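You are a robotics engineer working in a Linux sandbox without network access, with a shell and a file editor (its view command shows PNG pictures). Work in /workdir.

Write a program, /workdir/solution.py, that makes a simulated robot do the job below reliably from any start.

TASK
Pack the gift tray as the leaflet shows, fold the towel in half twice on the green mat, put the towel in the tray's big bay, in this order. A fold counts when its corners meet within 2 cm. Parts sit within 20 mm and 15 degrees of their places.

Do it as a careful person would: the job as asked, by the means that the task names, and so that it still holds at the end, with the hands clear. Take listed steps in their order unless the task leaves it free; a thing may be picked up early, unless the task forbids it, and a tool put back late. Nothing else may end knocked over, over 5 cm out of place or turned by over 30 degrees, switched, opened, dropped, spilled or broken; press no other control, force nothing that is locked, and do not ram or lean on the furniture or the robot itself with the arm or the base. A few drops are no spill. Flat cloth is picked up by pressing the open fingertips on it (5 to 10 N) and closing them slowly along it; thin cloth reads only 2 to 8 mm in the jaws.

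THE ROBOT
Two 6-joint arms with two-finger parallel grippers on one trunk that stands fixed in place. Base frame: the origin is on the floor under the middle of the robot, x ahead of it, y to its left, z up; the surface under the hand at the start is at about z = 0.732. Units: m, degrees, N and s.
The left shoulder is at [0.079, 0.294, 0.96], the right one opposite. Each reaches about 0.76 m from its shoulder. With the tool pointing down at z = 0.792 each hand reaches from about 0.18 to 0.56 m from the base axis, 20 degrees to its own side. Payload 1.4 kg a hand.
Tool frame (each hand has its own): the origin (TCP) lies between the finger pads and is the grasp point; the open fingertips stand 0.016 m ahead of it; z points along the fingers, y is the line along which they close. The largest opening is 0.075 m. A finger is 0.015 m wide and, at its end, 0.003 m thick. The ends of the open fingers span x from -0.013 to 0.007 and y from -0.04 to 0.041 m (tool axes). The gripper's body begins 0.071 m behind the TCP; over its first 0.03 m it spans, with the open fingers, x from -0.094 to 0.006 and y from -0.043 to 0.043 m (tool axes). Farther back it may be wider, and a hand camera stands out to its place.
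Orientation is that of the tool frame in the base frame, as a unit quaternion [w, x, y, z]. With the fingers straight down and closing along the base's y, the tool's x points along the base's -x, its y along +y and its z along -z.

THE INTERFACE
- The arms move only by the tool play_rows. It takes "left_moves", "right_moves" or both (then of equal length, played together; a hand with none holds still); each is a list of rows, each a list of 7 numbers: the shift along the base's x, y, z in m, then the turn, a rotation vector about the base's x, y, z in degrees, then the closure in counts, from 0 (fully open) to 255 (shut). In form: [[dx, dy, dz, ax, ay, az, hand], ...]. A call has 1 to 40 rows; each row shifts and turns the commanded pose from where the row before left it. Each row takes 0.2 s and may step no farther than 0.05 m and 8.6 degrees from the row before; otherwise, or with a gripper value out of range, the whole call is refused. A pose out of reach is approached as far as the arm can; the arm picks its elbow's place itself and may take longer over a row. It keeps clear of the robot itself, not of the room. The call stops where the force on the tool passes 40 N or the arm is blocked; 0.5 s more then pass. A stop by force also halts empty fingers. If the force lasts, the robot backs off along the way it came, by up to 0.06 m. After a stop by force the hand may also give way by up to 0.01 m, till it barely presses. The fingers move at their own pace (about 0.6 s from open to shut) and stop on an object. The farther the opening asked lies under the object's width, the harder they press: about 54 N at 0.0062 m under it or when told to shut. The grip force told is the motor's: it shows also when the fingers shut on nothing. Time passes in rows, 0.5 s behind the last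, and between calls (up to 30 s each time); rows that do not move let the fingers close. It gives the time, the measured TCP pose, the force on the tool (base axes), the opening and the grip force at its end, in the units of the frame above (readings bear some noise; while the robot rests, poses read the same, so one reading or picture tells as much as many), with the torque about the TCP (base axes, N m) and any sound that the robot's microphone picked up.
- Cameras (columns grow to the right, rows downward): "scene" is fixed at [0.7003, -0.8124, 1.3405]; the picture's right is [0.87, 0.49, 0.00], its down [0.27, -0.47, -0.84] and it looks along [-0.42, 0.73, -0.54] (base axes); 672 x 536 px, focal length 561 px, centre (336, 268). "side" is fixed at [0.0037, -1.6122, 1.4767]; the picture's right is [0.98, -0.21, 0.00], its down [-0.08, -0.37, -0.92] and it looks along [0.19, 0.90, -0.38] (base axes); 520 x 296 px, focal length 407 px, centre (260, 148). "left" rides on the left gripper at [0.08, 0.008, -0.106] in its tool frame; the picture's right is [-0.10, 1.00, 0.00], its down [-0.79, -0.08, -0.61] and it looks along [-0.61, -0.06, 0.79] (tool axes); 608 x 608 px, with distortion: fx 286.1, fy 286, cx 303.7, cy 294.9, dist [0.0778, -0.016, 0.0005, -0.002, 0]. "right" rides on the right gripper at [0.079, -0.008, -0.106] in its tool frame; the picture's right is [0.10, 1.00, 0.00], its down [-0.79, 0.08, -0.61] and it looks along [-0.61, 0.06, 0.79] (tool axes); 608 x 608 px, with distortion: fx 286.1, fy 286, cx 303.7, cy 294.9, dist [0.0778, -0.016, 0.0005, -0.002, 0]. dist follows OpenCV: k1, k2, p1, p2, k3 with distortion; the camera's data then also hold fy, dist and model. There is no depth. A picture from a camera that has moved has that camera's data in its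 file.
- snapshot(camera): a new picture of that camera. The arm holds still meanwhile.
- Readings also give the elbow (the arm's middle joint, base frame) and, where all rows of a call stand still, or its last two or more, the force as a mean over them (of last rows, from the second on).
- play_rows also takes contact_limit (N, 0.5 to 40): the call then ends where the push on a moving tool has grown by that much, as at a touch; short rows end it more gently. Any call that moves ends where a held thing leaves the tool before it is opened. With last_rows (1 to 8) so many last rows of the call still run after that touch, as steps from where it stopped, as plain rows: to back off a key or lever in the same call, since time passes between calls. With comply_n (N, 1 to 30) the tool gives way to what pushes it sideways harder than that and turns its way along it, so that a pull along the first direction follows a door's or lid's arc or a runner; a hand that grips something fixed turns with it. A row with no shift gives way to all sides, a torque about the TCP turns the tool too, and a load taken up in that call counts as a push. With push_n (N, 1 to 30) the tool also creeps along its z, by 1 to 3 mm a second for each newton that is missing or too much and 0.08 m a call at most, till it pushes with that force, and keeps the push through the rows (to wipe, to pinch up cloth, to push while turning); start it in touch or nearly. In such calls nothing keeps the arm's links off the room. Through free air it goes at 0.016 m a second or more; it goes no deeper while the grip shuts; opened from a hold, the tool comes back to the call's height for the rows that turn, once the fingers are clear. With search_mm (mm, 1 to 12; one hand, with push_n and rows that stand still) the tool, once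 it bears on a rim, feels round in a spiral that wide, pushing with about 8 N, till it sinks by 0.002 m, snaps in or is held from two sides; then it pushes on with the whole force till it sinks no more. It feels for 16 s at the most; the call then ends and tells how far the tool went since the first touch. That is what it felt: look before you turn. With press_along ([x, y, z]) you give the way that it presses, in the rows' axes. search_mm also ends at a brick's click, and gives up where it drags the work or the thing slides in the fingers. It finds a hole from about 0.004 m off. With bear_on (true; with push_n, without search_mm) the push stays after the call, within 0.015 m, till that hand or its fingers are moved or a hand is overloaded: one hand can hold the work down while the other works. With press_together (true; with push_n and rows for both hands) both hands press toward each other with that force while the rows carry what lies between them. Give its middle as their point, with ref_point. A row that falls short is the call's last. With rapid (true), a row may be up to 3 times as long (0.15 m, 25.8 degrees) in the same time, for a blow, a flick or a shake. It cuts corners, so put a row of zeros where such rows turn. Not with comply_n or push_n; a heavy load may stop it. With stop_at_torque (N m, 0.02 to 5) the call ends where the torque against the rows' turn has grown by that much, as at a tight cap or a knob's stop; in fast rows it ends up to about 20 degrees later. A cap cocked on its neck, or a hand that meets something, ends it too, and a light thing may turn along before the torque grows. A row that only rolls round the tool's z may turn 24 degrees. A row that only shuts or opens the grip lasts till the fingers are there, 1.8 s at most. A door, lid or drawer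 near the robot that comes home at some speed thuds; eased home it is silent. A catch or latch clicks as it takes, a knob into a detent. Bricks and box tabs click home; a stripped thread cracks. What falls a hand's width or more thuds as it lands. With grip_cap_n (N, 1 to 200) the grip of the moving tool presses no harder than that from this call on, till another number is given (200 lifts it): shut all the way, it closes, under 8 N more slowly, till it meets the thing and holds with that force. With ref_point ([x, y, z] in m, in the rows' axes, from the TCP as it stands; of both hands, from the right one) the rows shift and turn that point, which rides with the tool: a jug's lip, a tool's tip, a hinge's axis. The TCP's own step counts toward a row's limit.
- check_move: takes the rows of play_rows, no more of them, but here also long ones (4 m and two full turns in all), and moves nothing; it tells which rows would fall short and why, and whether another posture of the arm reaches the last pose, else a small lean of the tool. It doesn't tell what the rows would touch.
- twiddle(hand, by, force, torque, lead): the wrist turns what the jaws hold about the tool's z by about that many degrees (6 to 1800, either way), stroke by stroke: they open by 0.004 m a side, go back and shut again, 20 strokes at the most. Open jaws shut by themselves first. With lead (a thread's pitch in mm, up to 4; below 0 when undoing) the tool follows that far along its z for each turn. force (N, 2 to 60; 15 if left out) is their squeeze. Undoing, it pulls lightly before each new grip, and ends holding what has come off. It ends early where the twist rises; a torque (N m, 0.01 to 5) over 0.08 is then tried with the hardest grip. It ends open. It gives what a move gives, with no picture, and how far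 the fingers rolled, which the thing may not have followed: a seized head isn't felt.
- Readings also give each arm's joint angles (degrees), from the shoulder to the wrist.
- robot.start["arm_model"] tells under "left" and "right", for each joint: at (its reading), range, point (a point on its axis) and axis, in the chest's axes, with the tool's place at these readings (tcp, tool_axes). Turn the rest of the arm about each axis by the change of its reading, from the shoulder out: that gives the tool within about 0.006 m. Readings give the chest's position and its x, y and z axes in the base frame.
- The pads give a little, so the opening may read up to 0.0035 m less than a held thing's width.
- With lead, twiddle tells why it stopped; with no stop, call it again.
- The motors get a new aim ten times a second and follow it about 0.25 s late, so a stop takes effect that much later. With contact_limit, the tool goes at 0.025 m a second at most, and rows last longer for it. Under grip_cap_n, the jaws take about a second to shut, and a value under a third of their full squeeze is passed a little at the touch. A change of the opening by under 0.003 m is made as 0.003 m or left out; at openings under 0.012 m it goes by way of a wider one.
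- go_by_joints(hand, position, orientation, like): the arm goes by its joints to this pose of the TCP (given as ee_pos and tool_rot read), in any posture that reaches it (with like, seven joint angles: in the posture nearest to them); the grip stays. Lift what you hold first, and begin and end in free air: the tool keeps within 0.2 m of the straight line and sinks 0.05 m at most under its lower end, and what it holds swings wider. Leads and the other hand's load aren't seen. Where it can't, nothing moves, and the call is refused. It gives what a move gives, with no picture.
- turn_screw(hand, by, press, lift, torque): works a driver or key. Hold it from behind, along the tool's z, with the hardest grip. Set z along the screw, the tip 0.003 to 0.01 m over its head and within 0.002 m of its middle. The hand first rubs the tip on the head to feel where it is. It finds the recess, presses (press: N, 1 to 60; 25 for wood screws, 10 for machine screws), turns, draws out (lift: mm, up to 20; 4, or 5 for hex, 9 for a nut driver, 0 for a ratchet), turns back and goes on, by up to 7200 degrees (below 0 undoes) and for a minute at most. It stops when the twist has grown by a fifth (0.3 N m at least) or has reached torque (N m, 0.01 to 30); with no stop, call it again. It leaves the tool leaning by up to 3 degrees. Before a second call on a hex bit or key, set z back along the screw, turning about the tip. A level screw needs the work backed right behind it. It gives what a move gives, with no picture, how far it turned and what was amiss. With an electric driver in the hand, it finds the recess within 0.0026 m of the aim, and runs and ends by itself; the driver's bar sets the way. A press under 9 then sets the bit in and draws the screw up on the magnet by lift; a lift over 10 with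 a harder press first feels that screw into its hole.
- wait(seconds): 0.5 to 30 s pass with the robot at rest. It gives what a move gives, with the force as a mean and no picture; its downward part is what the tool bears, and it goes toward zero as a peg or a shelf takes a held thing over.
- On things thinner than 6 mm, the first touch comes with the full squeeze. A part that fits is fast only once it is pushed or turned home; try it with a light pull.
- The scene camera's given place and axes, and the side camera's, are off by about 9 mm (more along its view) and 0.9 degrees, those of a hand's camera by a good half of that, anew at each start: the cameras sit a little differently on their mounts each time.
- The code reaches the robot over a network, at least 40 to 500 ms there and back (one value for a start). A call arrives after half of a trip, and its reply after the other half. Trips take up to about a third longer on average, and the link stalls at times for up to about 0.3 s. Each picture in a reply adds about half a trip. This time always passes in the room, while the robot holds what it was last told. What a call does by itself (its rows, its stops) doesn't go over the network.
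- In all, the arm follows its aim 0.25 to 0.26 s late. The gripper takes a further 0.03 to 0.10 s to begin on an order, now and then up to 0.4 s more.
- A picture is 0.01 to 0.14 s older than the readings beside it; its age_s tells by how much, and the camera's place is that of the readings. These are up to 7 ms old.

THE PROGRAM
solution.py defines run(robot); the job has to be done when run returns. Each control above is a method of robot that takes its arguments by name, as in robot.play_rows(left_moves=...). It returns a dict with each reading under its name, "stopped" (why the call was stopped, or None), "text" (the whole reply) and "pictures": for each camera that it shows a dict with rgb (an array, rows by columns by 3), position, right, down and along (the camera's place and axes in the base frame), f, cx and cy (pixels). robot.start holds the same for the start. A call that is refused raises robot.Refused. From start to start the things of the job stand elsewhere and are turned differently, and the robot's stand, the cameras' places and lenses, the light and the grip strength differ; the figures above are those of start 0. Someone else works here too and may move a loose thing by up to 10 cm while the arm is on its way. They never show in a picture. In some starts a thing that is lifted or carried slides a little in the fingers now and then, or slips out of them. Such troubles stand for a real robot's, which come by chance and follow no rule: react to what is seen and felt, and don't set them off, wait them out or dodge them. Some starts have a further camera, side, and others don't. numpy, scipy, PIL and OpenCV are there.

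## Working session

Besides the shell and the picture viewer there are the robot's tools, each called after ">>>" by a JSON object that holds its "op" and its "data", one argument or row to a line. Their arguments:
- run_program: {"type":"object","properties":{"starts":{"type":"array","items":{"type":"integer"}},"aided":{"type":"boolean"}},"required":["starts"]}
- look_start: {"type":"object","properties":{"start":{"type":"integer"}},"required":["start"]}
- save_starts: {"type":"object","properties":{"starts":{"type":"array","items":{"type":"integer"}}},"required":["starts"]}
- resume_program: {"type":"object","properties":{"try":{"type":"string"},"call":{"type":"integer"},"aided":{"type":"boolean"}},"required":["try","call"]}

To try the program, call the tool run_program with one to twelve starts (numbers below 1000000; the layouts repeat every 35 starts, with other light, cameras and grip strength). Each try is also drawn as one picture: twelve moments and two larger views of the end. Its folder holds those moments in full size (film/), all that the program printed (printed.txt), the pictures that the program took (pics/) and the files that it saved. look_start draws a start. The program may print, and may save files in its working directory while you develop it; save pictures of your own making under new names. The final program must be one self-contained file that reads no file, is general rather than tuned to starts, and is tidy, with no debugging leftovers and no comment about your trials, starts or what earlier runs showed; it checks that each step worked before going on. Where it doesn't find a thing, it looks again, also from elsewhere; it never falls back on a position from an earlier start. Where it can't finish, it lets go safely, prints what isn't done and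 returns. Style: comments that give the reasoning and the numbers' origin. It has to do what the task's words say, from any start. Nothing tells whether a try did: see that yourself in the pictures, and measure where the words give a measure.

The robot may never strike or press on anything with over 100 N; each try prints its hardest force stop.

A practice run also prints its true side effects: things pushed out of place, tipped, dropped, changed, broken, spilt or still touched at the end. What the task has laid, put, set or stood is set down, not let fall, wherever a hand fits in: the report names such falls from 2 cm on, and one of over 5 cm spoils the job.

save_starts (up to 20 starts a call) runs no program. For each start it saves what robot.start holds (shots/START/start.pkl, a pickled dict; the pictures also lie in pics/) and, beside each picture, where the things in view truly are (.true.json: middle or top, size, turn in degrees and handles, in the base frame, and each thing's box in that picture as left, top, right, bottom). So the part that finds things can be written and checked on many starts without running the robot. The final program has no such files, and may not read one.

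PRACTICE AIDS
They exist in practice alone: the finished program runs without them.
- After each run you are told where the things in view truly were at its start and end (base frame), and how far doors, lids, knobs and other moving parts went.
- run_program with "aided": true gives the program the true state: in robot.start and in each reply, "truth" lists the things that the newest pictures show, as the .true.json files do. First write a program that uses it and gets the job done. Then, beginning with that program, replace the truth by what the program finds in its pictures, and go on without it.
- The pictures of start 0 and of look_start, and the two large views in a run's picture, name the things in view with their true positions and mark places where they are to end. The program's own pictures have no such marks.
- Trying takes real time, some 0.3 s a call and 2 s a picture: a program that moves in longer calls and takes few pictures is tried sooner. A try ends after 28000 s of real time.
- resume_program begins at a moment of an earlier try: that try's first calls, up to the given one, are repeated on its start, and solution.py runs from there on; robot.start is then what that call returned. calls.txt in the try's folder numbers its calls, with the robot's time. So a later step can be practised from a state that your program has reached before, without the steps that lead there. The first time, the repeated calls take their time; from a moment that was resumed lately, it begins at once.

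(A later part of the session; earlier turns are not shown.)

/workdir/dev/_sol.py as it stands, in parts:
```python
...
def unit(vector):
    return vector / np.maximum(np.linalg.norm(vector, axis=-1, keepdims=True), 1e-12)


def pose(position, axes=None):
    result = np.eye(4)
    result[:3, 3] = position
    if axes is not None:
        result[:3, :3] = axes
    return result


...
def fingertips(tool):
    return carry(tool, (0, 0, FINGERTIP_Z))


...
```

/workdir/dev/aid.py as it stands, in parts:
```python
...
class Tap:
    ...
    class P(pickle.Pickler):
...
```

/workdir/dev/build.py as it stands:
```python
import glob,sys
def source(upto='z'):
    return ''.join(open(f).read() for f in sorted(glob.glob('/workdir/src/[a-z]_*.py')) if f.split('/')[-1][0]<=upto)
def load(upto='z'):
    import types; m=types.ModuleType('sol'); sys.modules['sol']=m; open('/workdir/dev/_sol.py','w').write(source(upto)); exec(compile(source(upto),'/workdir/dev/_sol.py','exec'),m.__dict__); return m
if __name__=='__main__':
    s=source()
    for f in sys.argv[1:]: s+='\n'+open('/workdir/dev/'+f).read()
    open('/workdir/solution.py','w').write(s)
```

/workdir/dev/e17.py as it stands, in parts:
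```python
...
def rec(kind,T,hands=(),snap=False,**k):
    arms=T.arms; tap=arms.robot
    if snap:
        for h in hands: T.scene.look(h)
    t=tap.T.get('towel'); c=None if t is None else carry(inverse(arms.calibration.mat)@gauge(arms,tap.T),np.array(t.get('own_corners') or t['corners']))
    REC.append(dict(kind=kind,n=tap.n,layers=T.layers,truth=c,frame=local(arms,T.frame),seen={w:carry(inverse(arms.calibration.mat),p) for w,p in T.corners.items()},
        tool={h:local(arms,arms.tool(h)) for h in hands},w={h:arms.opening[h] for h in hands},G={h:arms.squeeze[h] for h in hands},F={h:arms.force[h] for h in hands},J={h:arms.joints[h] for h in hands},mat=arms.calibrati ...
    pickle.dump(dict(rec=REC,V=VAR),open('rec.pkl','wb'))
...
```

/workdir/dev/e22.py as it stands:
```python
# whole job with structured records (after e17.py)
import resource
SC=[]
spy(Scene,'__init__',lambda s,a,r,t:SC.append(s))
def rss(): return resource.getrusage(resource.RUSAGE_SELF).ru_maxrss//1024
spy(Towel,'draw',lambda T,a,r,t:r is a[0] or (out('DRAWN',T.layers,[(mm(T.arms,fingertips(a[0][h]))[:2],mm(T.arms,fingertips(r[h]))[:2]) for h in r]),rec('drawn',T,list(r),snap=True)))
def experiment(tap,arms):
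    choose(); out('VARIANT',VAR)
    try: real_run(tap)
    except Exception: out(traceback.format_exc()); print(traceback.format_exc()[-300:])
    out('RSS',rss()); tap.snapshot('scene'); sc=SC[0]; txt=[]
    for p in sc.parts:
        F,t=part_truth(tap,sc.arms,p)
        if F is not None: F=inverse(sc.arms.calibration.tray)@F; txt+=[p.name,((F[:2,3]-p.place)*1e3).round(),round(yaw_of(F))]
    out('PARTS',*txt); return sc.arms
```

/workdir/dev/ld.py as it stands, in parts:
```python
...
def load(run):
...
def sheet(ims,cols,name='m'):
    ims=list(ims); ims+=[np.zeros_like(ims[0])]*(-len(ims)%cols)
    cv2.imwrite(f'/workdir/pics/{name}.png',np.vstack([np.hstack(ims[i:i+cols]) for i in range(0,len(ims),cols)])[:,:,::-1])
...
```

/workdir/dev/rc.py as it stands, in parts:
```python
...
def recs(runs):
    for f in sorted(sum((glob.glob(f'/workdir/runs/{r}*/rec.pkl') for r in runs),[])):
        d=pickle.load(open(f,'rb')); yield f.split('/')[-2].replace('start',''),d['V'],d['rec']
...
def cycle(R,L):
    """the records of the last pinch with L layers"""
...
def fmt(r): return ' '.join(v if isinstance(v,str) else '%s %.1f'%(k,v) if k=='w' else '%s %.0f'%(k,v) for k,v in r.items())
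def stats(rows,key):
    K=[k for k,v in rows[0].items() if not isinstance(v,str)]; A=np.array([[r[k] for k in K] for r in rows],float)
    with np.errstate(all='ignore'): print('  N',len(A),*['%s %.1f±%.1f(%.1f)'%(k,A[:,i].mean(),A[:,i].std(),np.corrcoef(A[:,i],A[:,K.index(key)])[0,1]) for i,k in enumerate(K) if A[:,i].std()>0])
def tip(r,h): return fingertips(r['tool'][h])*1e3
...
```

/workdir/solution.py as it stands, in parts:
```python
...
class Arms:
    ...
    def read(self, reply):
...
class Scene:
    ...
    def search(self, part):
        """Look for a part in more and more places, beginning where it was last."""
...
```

```bash
cd /workdir/dev; cat > t_c1.py <<'EOF'
from rc import *
rows=[]; h='left'
for n,V,R in recs(sys.argv[1:]):
    c=cycle(R,2)
    if not c: continue
    dr=[r for r in R if r['kind']=='drawn' and r['layers']==2]
    ini,pin,lan,fin=(c[k]['truth']*1e3 for k in('measured','pinched','landed','after')); P,S,A=(tip(c[k],h) for k in('pressed','shut','landed')); o=c['pressed']['w'][h]*1e3; tl=c['landed']['tool'][h]
    pl=fingertips(c['left']['planned'][h])*1e3; seen=c['landed']['seen'][(-1,-1)]*1e3; Pn=tip(c['pinched'],h)
    rows.append(dict(run=n,mx=c['landed']['mat'][0,3]*1e3,my=c['landed']['mat'][1,3]*1e3,y3=fin[3,1]-fin[0,1],y2=fin[2,1]-fin[0,1],y1=lan[1,1]-lan[0,1],seen=seen[1]-lan[0,1],err=A[1]-pl[1],flap3=A[1]-fin[3,1],flap2=A[1]-fin[2,1],bite=ini[3,1]-P[1]+o/2,cy=S[1]-P[1],f1y=ini[2,1]-ini[3,1],f1x=ini[2,0]-ini[3,0],p3y=pin[3,1]-Pn[1],p3z=pin[3,2]-Pn[2],p2y=pin[2,1]-Pn[1],l3y=lan[3,1]-A[1],l3z=lan[3,2]-A[2],l2y=lan[2,1]-A[1],l2z=lan[2,2]-A[2],w=c['landed']['w'][h]*1e3,z=A[2],sl3=fin[0,1]-lan[0,1]))
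for r in sorted(rows,key=lambda r:r['y3']): print(fmt(r))
stats(rows,'y3'); stats(rows,'flap3')
EOF
python3 t_c1.py 043 044 045 046 | cut -c1-700
```

```text
043_7 mx 437 my -13 y3 -7 y2 -5 y1 -6 seen -6 err 3 flap3 28 flap2 26 bite 35 cy -14 f1y -13 f1x 4 p3y 18 p3z -3 p2y -6 l3y 20 l3z 12 l2y -21 l2z 10 w 6.7 z 15 sl3 0
043_6 mx 401 my -16 y3 -5 y2 3 y1 -6 seen -3 err 3 flap3 27 flap2 19 bite 40 cy -15 f1y -18 f1x 0 p3y 23 p3z -3 p2y 6 l3y 20 l3z 13 l2y -15 l2z 10 w 6.6 z 14 sl3 0
046_58 mx 490 my 84 y3 -5 y2 -8 y1 -7 seen -5 err 2 flap3 25 flap2 28 bite 36 cy -14 f1y -14 f1x 1 p3y 25 p3z -7 p2y -1 l3y 23 l3z 20 l2y -22 l2z 12 w 6.9 z 13 sl3 0
044_12 mx 387 my 139 y3 -3 y2 -4 y1 -6 seen -5 err 2 flap3 25 flap2 26 bite 37 cy -14 f1y -12 f1x 1 p3y 23 p3z -6 p2y 1 l3y 22 l3z 12 l2y -20 l2z 13 w 6.7 z 13 sl3 -1
045_53 mx 448 my -62 y3 -3 y2 -3 y1 -4 seen -2 err 1 flap3 28 flap2 28 bite 36 cy -15 f1y -14 f1x -6 p3y 20 p3z -1 p2y 9 l3y 22 l3z 10 l2y -13 l2z 16 w 6.7 z 14 sl3 -1
046_73 mx 345 my 131 y3 -3 y2 -4 y1 -2 seen -1 err 2 flap3 26 flap2 27 bite 38 cy -14 f1y -12 f1x -8 p3y 19 p3z 4 p2y 1 l3y 14 l3z 15 l2y -18 l2z 17 w 6.6 z 13 sl3 -0
044_10 mx 392 my -65 y3 -2 y2 -4 y1 -5 seen -3 err 0 flap3 24 flap2 26 bite 38 cy -15 f1y -14 f1x -1 p3y 22 p3z -3 p2y 9 l3y 22 l3z 13 l2y -21 l2z 12 w 6.5 z 13 sl3 0
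044_25 mx 456 my -66 y3 -2 y2 -5 y1 -3 seen -3 err 2 flap3 27 flap2 30 bite 38 cy -16 f1y -14 f1x -13 p3y 12 p3z -3 p2y 7 l3y 12 l3z 6 l2y -21 l2z 14 w 6.3 z 14 sl3 0
043_33 mx 350 my 134 y3 -2 y2 -3 y1 -6 seen -4 err 1 flap3 23 flap2 24 bite 38 cy -14 f1y -14 f1x 5 p3y 20 p3z -3 p2y 0 l3y 21 l3z 13 l2y -19 l2z 11 w 6.7 z 14 sl3 0
044_26 mx 440 my 36 y3 -2 y2 -4 y1 -4 seen -2 err 1 flap3 26 flap2 28 bite 37 cy -16 f1y -11 f1x 2 p3y 26 p3z -2 p2y 0 l3y 22 l3z 17 l2y -21 l2z 14 w 6.7 z 14 sl3 0
045_61 mx 440 my 38 y3 -2 y2 -3 y1 -5 seen -4 err 2 flap3 24 flap2 25 bite 36 cy -15 f1y -11 f1x 4 p3y 23 p3z -2 p2y -2 l3y 22 l3z 14 l2y -18 l2z 14 w 7.1 z 13 sl3 0
046_57 mx 398 my -11 y3 -2 y2 -6 y1 -1 seen -0 err 3 flap3 26 flap2 30 bite 34 cy -17 f1y -9 f1x 1 p3y 21 p3z -2 p2y 10 l3y 23 l3z 12 l2y -12 l2z 24 w 6.4 z 13 sl3 1
046_62 mx 398 my 132 y3 -2 y2 -5 y1 -4 seen -1 err 2 flap3 26 flap2 29 bite 35 cy -14 f1y -10 f1x 4 p3y 23 p3z -6 p2y -5 l3y 24 l3z 10 l2y -20 l2z 15 w 6.5 z 14 sl3 0
043_11 mx 339 my 35 y3 -1 y2 -1 y1 -6 seen -5 err 3 flap3 23 flap2 23 bite 36 cy -14 f1y -12 f1x 2 p3y 22 p3z -3 p2y 7 l3y 23 l3z 11 l2y -17 l2z 10 w 6.5 z 15 sl3 0
043_36 mx 392 my -68 y3 -1 y2 -4 y1 -5 seen -2 err 3 flap3 26 flap2 29 bite 36 cy -16 f1y -12 f1x 0 p3y 22 p3z -4 p2y 7 l3y 20 l3z 13 l2y -20 l2z 18 w 6.4 z 13 sl3 0
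044_39 mx 400 my -68 y3 -1 y2 -4 y1 -1 seen -0 err 2 flap3 27 flap2 30 bite 37 cy -16 f1y -12 f1x -6 p3y 16 p3z 1 p2y 7 l3y 12 l3z 10 l2y -18 l2z 20 w 6.8 z 14 sl3 0
044_9 mx 391 my -13 y3 -1 y2 0 y1 -2 seen 0 err 1 flap3 26 flap2 25 bite 38 cy -17 f1y -16 f1x -10 p3y 10 p3z -1 p2y -3 l3y 11 l3z 8 l2y -17 l2z 14 w 6.5 z 15 sl3 -0
045_48 mx 440 my -14 y3 -1 y2 0 y1 -3 seen -2 err 2 flap3 25 flap2 24 bite 32 cy -17 f1y -10 f1x -4 p3y 20 p3z 0 p2y 2 l3y 18 l3z 13 l2y -18 l2z 12 w 6.5 z 13 sl3 0
046_63 mx 453 my 37 y3 -1 y2 -5 y1 -2 seen 0 err 2 flap3 26 flap2 30 bite 33 cy -15 f1y -8 f1x 2 p3y 20 p3z -2 p2y -4 l3y 21 l3z 12 l2y -12 l2z 25 w 6.7 z 13 sl3 0
046_65 mx 447 my 38 y3 -1 y2 -6 y1 0 seen -1 err 3 flap3 26 flap2 31 bite 38 cy -13 f1y -10 f1x 1 p3y 20 p3z -2 p2y -1 l3y 22 l3z 12 l2y -11 l2z 26 w 6.8 z 13 sl3 -0
043_34 mx 349 my -13 y3 0 y2 -3 y1 -3 seen -3 err 2 flap3 23 flap2 26 bite 39 cy -15 f1y -14 f1x -4 p3y 24 p3z -3 p2y 11 l3y 21 l3z 13 l2y -18 l2z 15 w 6.2 z 13 sl3 -0
045_49 mx 443 my -16 y3 0 y2 -2 y1 -3 seen -0 err 3 flap3 25 flap2 27 bite 36 cy -17 f1y -14 f1x 0 p3y 24 p3z -3 p2y 3 l3y 23 l3z 11 l2y -14 l2z 19 w 6.8 z 14 sl3 1
045_74 mx 400 my -70 y3 0 y2 -4 y1 -3 seen 3 err 0 flap3 29 flap2 33 bite 37 cy -15 f1y -12 f1x -15 p3y 9 p3z -1 p2y 4 l3y 16 l3z 4 l2y -5 l2z 27 w 7.0 z 15 sl3 -1
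044_13 mx 441 my -13 y3 1 y2 1 y1 3 seen 2 err 3 flap3 31 flap2 31 bite 37 cy -16 f1y -15 f1x -16 p3y 11 p3z -3 p2y 4 l3y 13 l3z 6 l2y -20 l2z 10 w 6.8 z 15 sl3 -2
044_24 mx 400 my 135 y3 1 y2 -1 y1 -5 seen -1 err 3 flap3 26 flap2 28 bite 37 cy -14 f1y -10 f1x 4 p3y 23 p3z -5 p2y -1 l3y 21 l3z 11 l2y -19 l2z 15 w 6.7 z 14 sl3 -1
045_54 mx 500 my 40 y3 1 y2 -3 y1 0 seen -1 err 3 flap3 30 flap2 34 bite 36 cy -15 f1y -10 f1x 2 p3y 18 p3z -3 p2y -2 l3y 21 l3z 12 l2y -10 l2z 25 w 6.4 z 13 sl3 -3
046_69 mx 349 my -16 y3 1 y2 -4 y1 -2 seen 2 err 2 flap3 25 flap2 30 bite 36 cy -15 f1y -8 f1x 5 p3y 18 p3z 0 p2y -10 l3y 23 l3z 9 l2y -13 l2z 24 w 7.4 z 15 sl3 0
045_44 mx 391 my -13 y3 2 y2 4 y1 -2 seen -1 err 1 flap3 24 flap2 22 bite 38 cy -15 f1y -15 f1x -6 p3y 22 p3z -2 p2y 9 l3y 23 l3z 12 l2y -16 l2z 11 w 6.6 z 13 sl3 -1
046_81 mx 339 my 36 y3 2 y2 -3 y1 -4 seen 0 err 2 flap3 22 flap2 27 bite 38 cy -15 f1y -10 f1x 2 p3y 20 p3z -2 p2y 1 l3y 23 l3z 13 l2y -11 l2z 24 w 6.5 z 12 sl3 -1
043_5 mx 447 my 79 y3 3 y2 -3 y1 -3 seen 1 err 2 flap3 26 flap2 32 bite 35 cy -14 f1y -8 f1x 2 p3y 19 p3z -3 p2y -1 l3y 19 l3z 10 l2y -16 l2z 23 w 6.3 z 15 sl3 -1
045_60 mx 456 my -62 y3 3 y2 0 y1 -1 seen 1 err 1 flap3 25 flap2 28 bite 36 cy -16 f1y -14 f1x 3 p3y 21 p3z -9 p2y -4 l3y 22 l3z 16 l2y -20 l2z 14 w 6.5 z 14 sl3 0
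045_55 mx 438 my -65 y3 6 y2 1 y1 -4 seen 8 err -1 flap3 22 flap2 27 bite 38 cy -15 f1y -13 f1x -2 p3y 23 p3z -3 p2y 10 l3y 23 l3z 10 l2y -3 l2z 23 w 7.0 z 14 sl3 3
045_56 mx 498 my -11 y3 7 y2 -2 y1 -3 seen 3 err 1 flap3 24 flap2 33 bite 37 cy -17 f1y -13 f1x -12 p3y 12 p3z -1 p2y 9 l3y 15 l3z 3 l2y -13 l2z 14 w 6.7 z 17 sl3 -2
046_78 mx 341 my -65 y3 7 y2 -2 y1 -4 seen 6 err -1 flap3 20 flap2 29 bite 36 cy -16 f1y -12 f1x 8 p3y 22 p3z -2 p2y -5 l3y 22 l3z 7 l2y -7 l2z 20 w 6.6 z 17 sl3 -0
046_70 mx 343 my -68 y3 8 y2 1 y1 -1 seen 6 err 2 flap3 21 flap2 28 bite 37 cy -16 f1y -12 f1x -1 p3y 23 p3z -4 p2y 10 l3y 24 l3z 8 l2y -6 l2z 22 w 6.6 z 15 sl3 0
  N 35 mx 410.8±46.6(-0.1) my 8.2±66.8(-0.3) y3 -0.1±3.3(1.0) y2 -2.6±2.6(0.4) y1 -3.2±2.1(0.4) seen -0.6±3.1(0.9) err 1.8±1.0(-0.5) flap3 25.4±2.3(-0.5) flap2 27.8±3.2(0.3) bite 36.6±1.5(0.0) cy -15.3±1.0(-0.3) f1y -12.2±2.3(0.2) f1x -1.5±6.0(-0.1) p3y 19.8±4.3(-0.1) p3z -2.6±2.3(-0.0) p2y 2.3±5.5(0.2) l3y 20.1±3.7(0.1) l3z 11.2±3.4(-0.5) l2y -15.6±5.0(0.6) l2z 16.9±5.2(0.4) w 6.6±0.2(0.0) z 14.0±1.1(0.5) sl3 -0.3±1.0(-0.1)
  N 35 mx 410.8±46.6(0.5) my 8.2±66.8(0.0) y3 -0.1±3.3(-0.5) y2 -2.6±2.6(-0.2) y1 -3.2±2.1(0.3) seen -0.6±3.1(-0.3) err 1.8±1.0(0.5) flap3 25.4±2.3(1.0) flap2 27.8±3.2(0.4) bite 36.6±1.5(-0.2) cy -15.3±1.0(-0.0) f1y -12.2±2.3(-0.0) f1x -1.5±6.0(-0.4) p3y 19.8±4.3(-0.5) p3z -2.6±2.3(0.1) p2y 2.3±5.5(-0.2) l3y 20.1±3.7(-0.5) l3z 11.2±3.4(-0.1) l2y -15.6±5.0(-0.3) l2z 16.9±5.2(-0.0) w 6.6±0.2(-0.0) z 14.0±1.1(-0.1) sl3 -0.3±1.0(-0.4)
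```

```bash
cd /workdir/dev; cat t_p.py; grep -nE "DRAWN|snap|TOWEL|tip|MEASURED|landing" ../runs/046_start78/out.txt | sed -n '/DRAWN 2/,+8p' | cut -c1-200;  grep -nE "DRAWN|snap|TOWEL|tip|MEASURED|landing" ../runs/045_start55/out.txt | sed -n '/DRAWN 2/,+8p' | cut -c1-200; grep -nE "DRAWN|snap|TOWEL|tip|MEASURED|landing" ../runs/046_start70/out.txt | sed -n '/DRAWN 2/,+8p' | cut -c1-200
```

```text
from rc import *
d=pickle.load(open('/workdir/runs/%s/log.pkl'%sys.argv[1],'rb')); byn={e['n']:e for e in d['log']}
sheet([cv2.resize(byn[int(n)]['pic']['rgb'],(600,600)) for n in sys.argv[2:]],3)
114:DRAWN 2 [([-47.8, 167.5], [-60.2, 209.8])]
115:#93 snap left idx 32 (4.5)
116:landing_pose left [-47.3, -121.7, 14.0] z [ 0.14 -0.34 -0.93] y [ 0.02  0.94 -0.34] 
118:#95 snap left idx 33 (5.0)
122:#99 snap left idx 34 (4.3)
131:#108 snap right idx 35 (2.1)
134:#111 snap right idx 36 (1.9)
135:MEASURED 4 [-31. -55.] -2.0 [[-100.9, -148.5], [-98.0, 37.5], [29.4, -155.0], [31.8, 36.7]]
136:TOWEL m4 [[-96, -148, 3], [-94, -151, 9], [-90, -150, 18], [-97, -141, 23]] c1-c0 [2, -3] c2-c3 [7, -9] c2-c0 [6, -2] c3-c0 [-1, 7]
109:DRAWN 2 [([-89.8, 165.7], [-96.9, 198.7])]
110:#89 snap left idx 30 (4.4)
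111:landing_pose left [-94.8, -132.0, 14.0] z [ 0.14 -0.34 -0.93] y [ 0.01  0.94 -0.34] 
113:#91 snap left idx 31 (4.2)
117:#95 snap left idx 32 (3.8)
126:#104 snap right idx 33 (2.8)
129:#107 snap right idx 34 (1.7)
130:MEASURED 4 [-78. -70.] 3.8 [[-136.3, -164.3], [-148.6, 21.3], [-4.9, -165.6], [-17.0, 24.5]]
131:TOWEL m4 [[-131, -163, 3], [-136, -167, 9], [-137, -162, 16], [-135, -157, 22]] c1-c0 [-5, -4] c2-c3 [-2, -5] c2-c0 [-6, 1] c3-c0 [-4, 6]
113:DRAWN 2 [([-36.1, 172.6], [-44.2, 203.3])]
114:#92 snap left idx 32 (2.6)
115:landing_pose left [-43.6, -117.2, 14.0] z [ 0.13 -0.26 -0.96] y [ 0.04  0.97 -0.26] 
117:#94 snap left idx 33 (3.3)
121:#98 snap left idx 34 (2.6)
130:#107 snap right idx 35 (2.4)
133:#110 snap right idx 36 (1.9)
134:MEASURED 4 [-18. -67.] -2.1 [[-85.8, -154.0], [-82.5, 32.5], [40.9, -162.6], [45.4, 27.8]]
135:TOWEL m4 [[-82, -156, 3], [-84, -157, 9], [-83, -155, 15], [-83, -148, 22]] c1-c0 [-2, -1] c2-c3 [0, -7] c2-c0 [-1, 1] c3-c0 [-1, 8]
```

```bash
cd /workdir/dev; python3 - <<'EOF'
from rc import *
ims=[]
for run,n in(('046_start78',95),('045_start55',91),('046_start70',94)):
    d=pickle.load(open('/workdir/runs/%s/log.pkl'%run,'rb')); byn={e['n']:e for e in d['log']}
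    ims.append(cv2.resize(byn[n]['pic']['rgb'],(600,600)))
sheet(ims,3)
EOF
ls pics/m.png
```

```text
ls: cannot access 'pics/m.png': No such file or directory
```

View /workdir/dev/pics/m.png

```text
The path /workdir/dev/pics/m.png does not exist. Please provide a valid path.
```

```bash
cd /workdir/dev; grep -n "def sheet" -A6 *.py | head -12; ls -t /workdir/pics | head -3
```

```text
ld.py:19:def sheet(ims,cols,name='m'):
ld.py-20-    ims=list(ims); ims+=[np.zeros_like(ims[0])]*(-len(ims)%cols)
ld.py-21-    cv2.imwrite(f'/workdir/pics/{name}.png',np.vstack([np.hstack(ims[i:i+cols]) for i in range(0,len(ims),cols)])[:,:,::-1])
ld.py-22-def ck(run,n=None):
ld.py-23-    import glob,sol
ld.py-24-    f=f'/workdir/runs/{run}/ck_{n}.pkl' if n else sorted(glob.glob(f'/workdir/runs/{run}/ck_*.pkl'),key=lambda f:int(f.split('_')[-1][:-4]))[-1]
ld.py-25-    class U(pickle.Unpickler):
m.png
m1.png
leaf.png
```

View /workdir/pics/m.png

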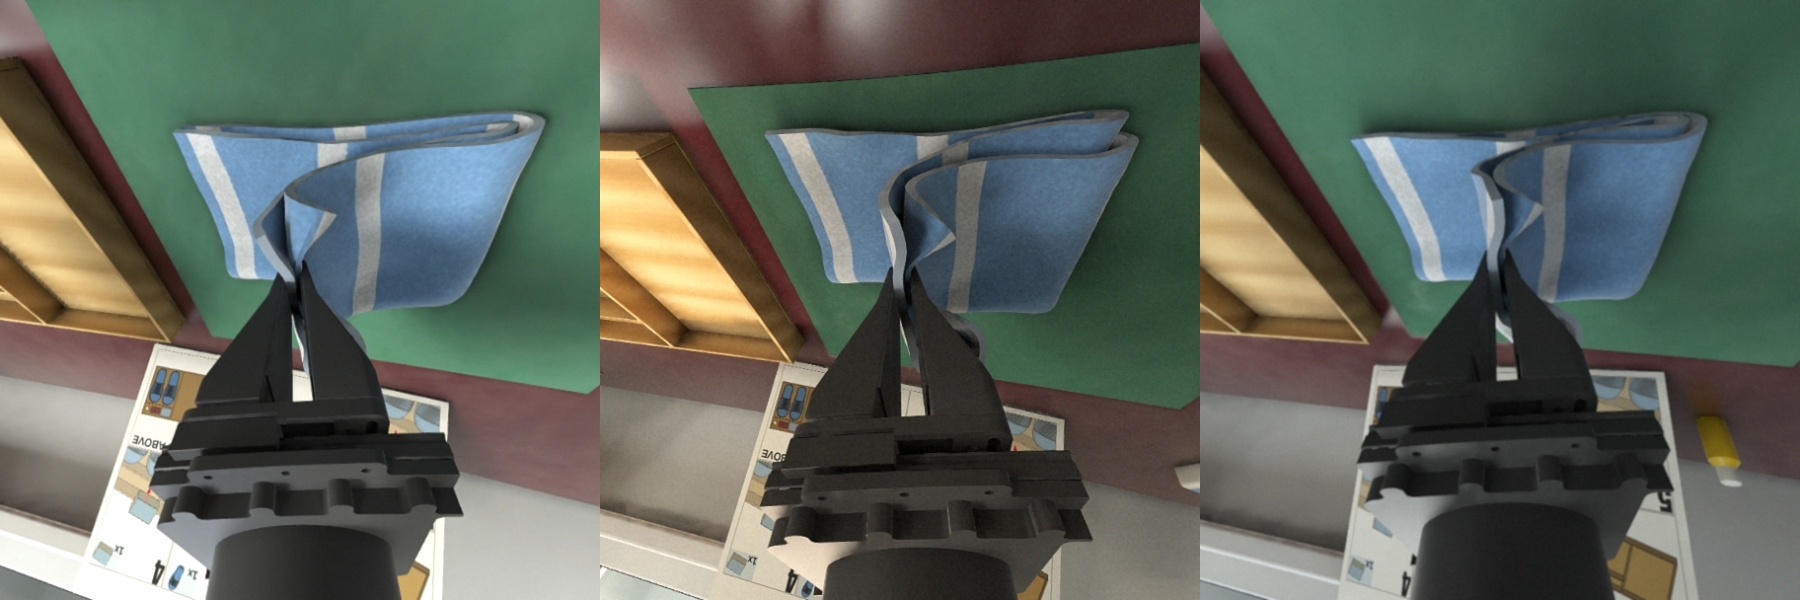

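```bash
cd /workdir/dev; python3 - <<'EOF'
from rc import *
for n,V,R in recs(['043','044','045','046']):
    c=cycle(R,2)
    if not c: continue
    run=n.replace('_','_start')
    d=pickle.load(open('/workdir/runs/%s/log.pkl'%run,'rb')); L=[e for e in d['log'] if e['n']<c['landed']['n'] and e['cam']=='left']
    e=L[-1]; cam=np.array(e['pic']['position']); t=e['truth']; tw=[x for x in t if x['name']=='towel'][0]; c0=np.array((tw.get('own_corners') or tw['corners'])[0])
    seen=c['landed']['seen'][(-1,-1)]*1e3; lan=c['landed']['truth']*1e3
    print(n,'slope %.2f'%(-unit(c0-cam)[2]),'seen-outermost y %.0f x %.0f'%(seen[1]-lan[:2,1].min(),seen[0]-lan[:2,0].min()),end=' | ')
    del d,L
EOF
```

```text
043_11 slope 0.93 seen-outermost y 1 x 0 | 043_33 slope 0.92 seen-outermost y 2 x 1 | 043_34 slope 0.93 seen-outermost y 0 x 1 | 043_36 slope 0.94 seen-outermost y 3 x 9 | 043_5 slope 0.89 seen-outermost y 4 x 1 | 043_6 slope 0.89 seen-outermost y 3 x 1 | 043_7 slope 0.89 seen-outermost y 0 x 1 | 044_10 slope 0.93 seen-outermost y 2 x 1 | 044_12 slope 0.92 seen-outermost y 1 x -0 | 044_13 slope 0.89 seen-outermost y 2 x 6 | 044_24 slope 0.91 seen-outermost y 4 x 1 | 044_25 slope 0.91 seen-outermost y 0 x 3 | 044_26 slope 0.90 seen-outermost y 2 x 1 | 044_39 slope 0.92 seen-outermost y 1 x 8 | 044_9 slope 0.92 seen-outermost y 2 x 1 | 045_44 slope 0.89 seen-outermost y 1 x 2 | 045_48 slope 0.91 seen-outermost y 1 x 3 | 045_49 slope 0.87 seen-outermost y 3 x -1 | 045_53 slope 0.82 seen-outermost y 2 x 1 | 045_54 slope 0.84 seen-outermost y -1 x -0 | 045_55 slope 0.81 seen-outermost y 12 x -3 | 045_56 slope 0.81 seen-outermost y 6 x -2 | 045_60 slope 0.91 seen-outermost y 2 x 2 | 045_61 slope 0.88 seen-outermost y 1 x 1 | 045_74 slope 0.80 seen-outermost y 6 x 1 | 046_57 slope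 0.86 seen-outermost y 1 x 1 | 046_58 slope 0.88 seen-outermost y 2 x 1 | 046_62 slope 0.90 seen-outermost y 3 x 1 | 046_63 slope 0.86 seen-outermost y 2 x 1 | 046_65 slope 0.87 seen-outermost y -1 x -0 | 046_69 slope 0.86 seen-outermost y 4 x 1 | 046_70 slope 0.79 seen-outermost y 7 x 0 | 046_73 slope 0.90 seen-outermost y 1 x 2 | 046_78 slope 0.83 seen-outermost y 10 x -1 | 046_81 slope 0.93 seen-outermost y 4 x 0 | 
```

```bash
cd /workdir/dev; python3 - <<'EOF'
from rc import *
for n,V,R in recs(['044','045','046']):
    c=cycle(R,2)
    if not c: continue
    run=n.replace('_','_start')
    d=pickle.load(open('/workdir/runs/%s/log.pkl'%run,'rb')); L=[e for e in d['log'] if e['n']<=c['landed']['n'] and e['cam']=='left']
    C=lambda e:np.array([(x.get('own_corners') or x['corners']) for x in e['truth'] if x['name']=='towel'][0])*1e3
    seen=c['landed']['seen'][(-1,-1)]*1e3; lan=c['landed']['truth']*1e3
    print(n,'moved',(C(L[-1])-C(L[-2]))[0,:2].round(),'seen-outermost y %.0f'%(seen[1]-lan[:2,1].min()),'z',lan[:2,2].round(),'J',c['landed']['J']['left'].round(),'y3 %.0f'%((c['after']['truth'][3,1]-c['after']['truth'][0,1])*1e3))
    del d,L
EOF
```

```text
044_10 moved [ 0. -2.] seen-outermost y 2 z [3. 9.] J [ 59.  61.  62.  66. 101.  62.] y3 -2
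044_12 moved [ 0. -1.] seen-outermost y 1 z [ 3. 10.] J [ 54.  54.  76.  56. 104.  60.] y3 -3
044_13 moved [0. 0.] seen-outermost y 2 z [ 3. 12.] J [ 54.  64.  56.  69. 105.  60.] y3 1
044_24 moved [ 0. -3.] seen-outermost y 4 z [ 3. 12.] J [ 53.  56.  74.  61. 104.  56.] y3 1
044_25 moved [ 0. -2.] seen-outermost y 0 z [ 3. 13.] J [ 53.  68.  48.  75. 104.  59.] y3 -2
044_26 moved [ 0. -2.] seen-outermost y 2 z [ 3. 11.] J [ 52.  61.  62.  64. 104.  53.] y3 -2
044_39 moved [ 0. -1.] seen-outermost y 1 z [ 3. 11.] J [ 57.  66.  53.  78. 102.  64.] y3 -1
044_9 moved [ 0. -3.] seen-outermost y 2 z [ 3. 11.] J [ 60.  60.  62.  65. 100.  65.] y3 -1
045_44 moved [0. 0.] seen-outermost y 1 z [3. 9.] J [62. 63. 57. 58. 99. 66.] y3 2
045_48 moved [ 0. -1.] seen-outermost y 1 z [ 3. 13.] J [ 54.  62.  61.  66. 105.  60.] y3 -1
045_49 moved [ 1. -4.] seen-outermost y 3 z [ 3. 13.] J [53. 69. 44. 64. 96. 56.] y3 0
045_53 moved [ 1. -2.] seen-outermost y 2 z [ 3. 12.] J [54. 69. 45. 52. 89. 56.] y3 -3
045_54 moved [ 1. -1.] seen-outermost y -1 z [ 3. 14.] J [48. 73. 36. 62. 98. 52.] y3 1
045_55 moved [  5. -12.] seen-outermost y 12 z [ 3. 14.] J [56. 65. 57. 34. 84. 58.] y3 6
045_56 moved [ 3. -6.] seen-outermost y 6 z [ 3. 16.] J [49. 72. 39. 52. 92. 50.] y3 7
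045_60 moved [-2. -4.] seen-outermost y 2 z [ 3. 16.] J [ 53.  66.  52.  72. 104.  59.] y3 3
045_61 moved [ 0. -1.] seen-outermost y 1 z [ 3. 12.] J [ 55.  69.  44.  67. 104.  55.] y3 -2
045_74 moved [ 2. -5.] seen-outermost y 6 z [ 3. 10.] J [59. 61. 63. 44. 91. 60.] y3 0
046_57 moved [ 1. -2.] seen-outermost y 1 z [ 3. 13.] J [60. 62. 57. 53. 95. 62.] y3 -2
046_58 moved [-1. -2.] seen-outermost y 2 z [ 3. 11.] J [ 47.  71.  41.  66. 105.  46.] y3 -5
046_62 moved [ 0. -3.] seen-outermost y 3 z [ 3. 12.] J [ 52.  58.  68.  65. 104.  54.] y3 -2
046_63 moved [ 0. -1.] seen-outermost y 2 z [ 3. 11.] J [51. 71. 41. 70. 96. 50.] y3 -1
046_65 moved [0. 0.] seen-outermost y -1 z [ 3. 11.] J [52. 71. 41. 68. 98. 59.] y3 -1
046_69 moved [ 1. -2.] seen-outermost y 4 z [ 3. 12.] J [62. 62. 60. 54. 90. 62.] y3 1
046_70 moved [ 3. -7.] seen-outermost y 7 z [ 3. 12.] J [59. 65. 55. 46. 88. 59.] y3 8
046_73 moved [ 0. -1.] seen-outermost y 1 z [ 3. 11.] J [ 55.  55.  74.  60. 107.  58.] y3 -3
046_78 moved [  1. -10.] seen-outermost y 10 z [ 3. 10.] J [60. 54. 78. 25. 86. 65.] y3 7
046_81 moved [ 0. -4.] seen-outermost y 4 z [ 3. 12.] J [61. 66. 53. 68. 95. 60.] y3 2
```

```bash
cd /workdir; python3 dev/build.py; cp -r src src_047; python3 -m pyflakes solution.py 2>&1 | head; awk 'length>120' solution.py | wc -l; wc solution.py; python3 - <<'EOF'
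import re,ast
s=open('solution.py').read(); t=ast.parse(s)
names=set()
for n in ast.walk(t):
    if isinstance(n,(ast.FunctionDef,ast.ClassDef)): names.add(n.name)
for n in t.body:
    if isinstance(n,ast.Assign):
        for x in n.targets:
            names|={m.id for m in ast.walk(x) if isinstance(m,ast.Name)}
print([n for n in names if len(re.findall(r'\b%s\b'%n,s))<2])
print([l for l in s.split('\n') if re.search(r'\b(open\(|truth|aided|trial|pickle|print\()',l)])
EOF
head -40 solution.py
```

```text
python3.13: No module named pyflakes
0
  2641  17190 140742 solution.py
['on_plane', 'MOUNT_SHIFT', 'MOUNT_TURN', 'depths', 'wrap']
['        trial = copy.deepcopy(calibration)', '        trial.reset(Calibration.TRAY, rough_tray([view]), np.diag([20, 20, 4]) ** 2)', '        trial.refine([view], COARSE_TO_FINE)', '        settled = np.diag(trial.covariance)[Calibration.TRAY].max() < 10 ** 2      # one edge alone leaves it at 20 mm', '        if settled and tray_misfit(view, trial.place(Calibration.TRAY)) < 0.05 and gap(before, trial.tray)[0] < 0.12:', '            calibration.state, calibration.covariance = trial.state, trial.covariance', '        print(f"Stopped because {trouble}. Not done: {\', \'.join(name for name, _ in steps)}.")']
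"""Pack the bath-set gift tray, fold the towel twice and lay it in the tray's big bay.

The readings put a hand up to some degrees off, so the program first calibrates both arms and
their cameras on the mat and the tray, and then plans in true coordinates (m, degrees).
"""
import collections
import contextlib
import copy
import functools
import itertools
import math

import cv2
import numpy as np
from scipy import ndimage, spatial

HANDS = ("left", "right")
UP = np.array([0.0, 0.0, 1.0])

# Sizes of the things of the job. Heights are above the floor.
TABLE_Z = 0.730
MAT_Z = 0.732
MAT_HALF = np.array([0.160, 0.210])
TRAY_HALF = np.array([0.135, 0.185])
TRAY_TOP_Z = 0.766
TRAY_FLOOR_Z = 0.735


class Trouble(Exception):
    """A step of the job could not be done."""


# ---------------------------------------------------------------------------------------------
# Poses and kinematics
# ---------------------------------------------------------------------------------------------

def rotation(vector):
    return cv2.Rodrigues(np.radians(np.asarray(vector, float)))[0]
```

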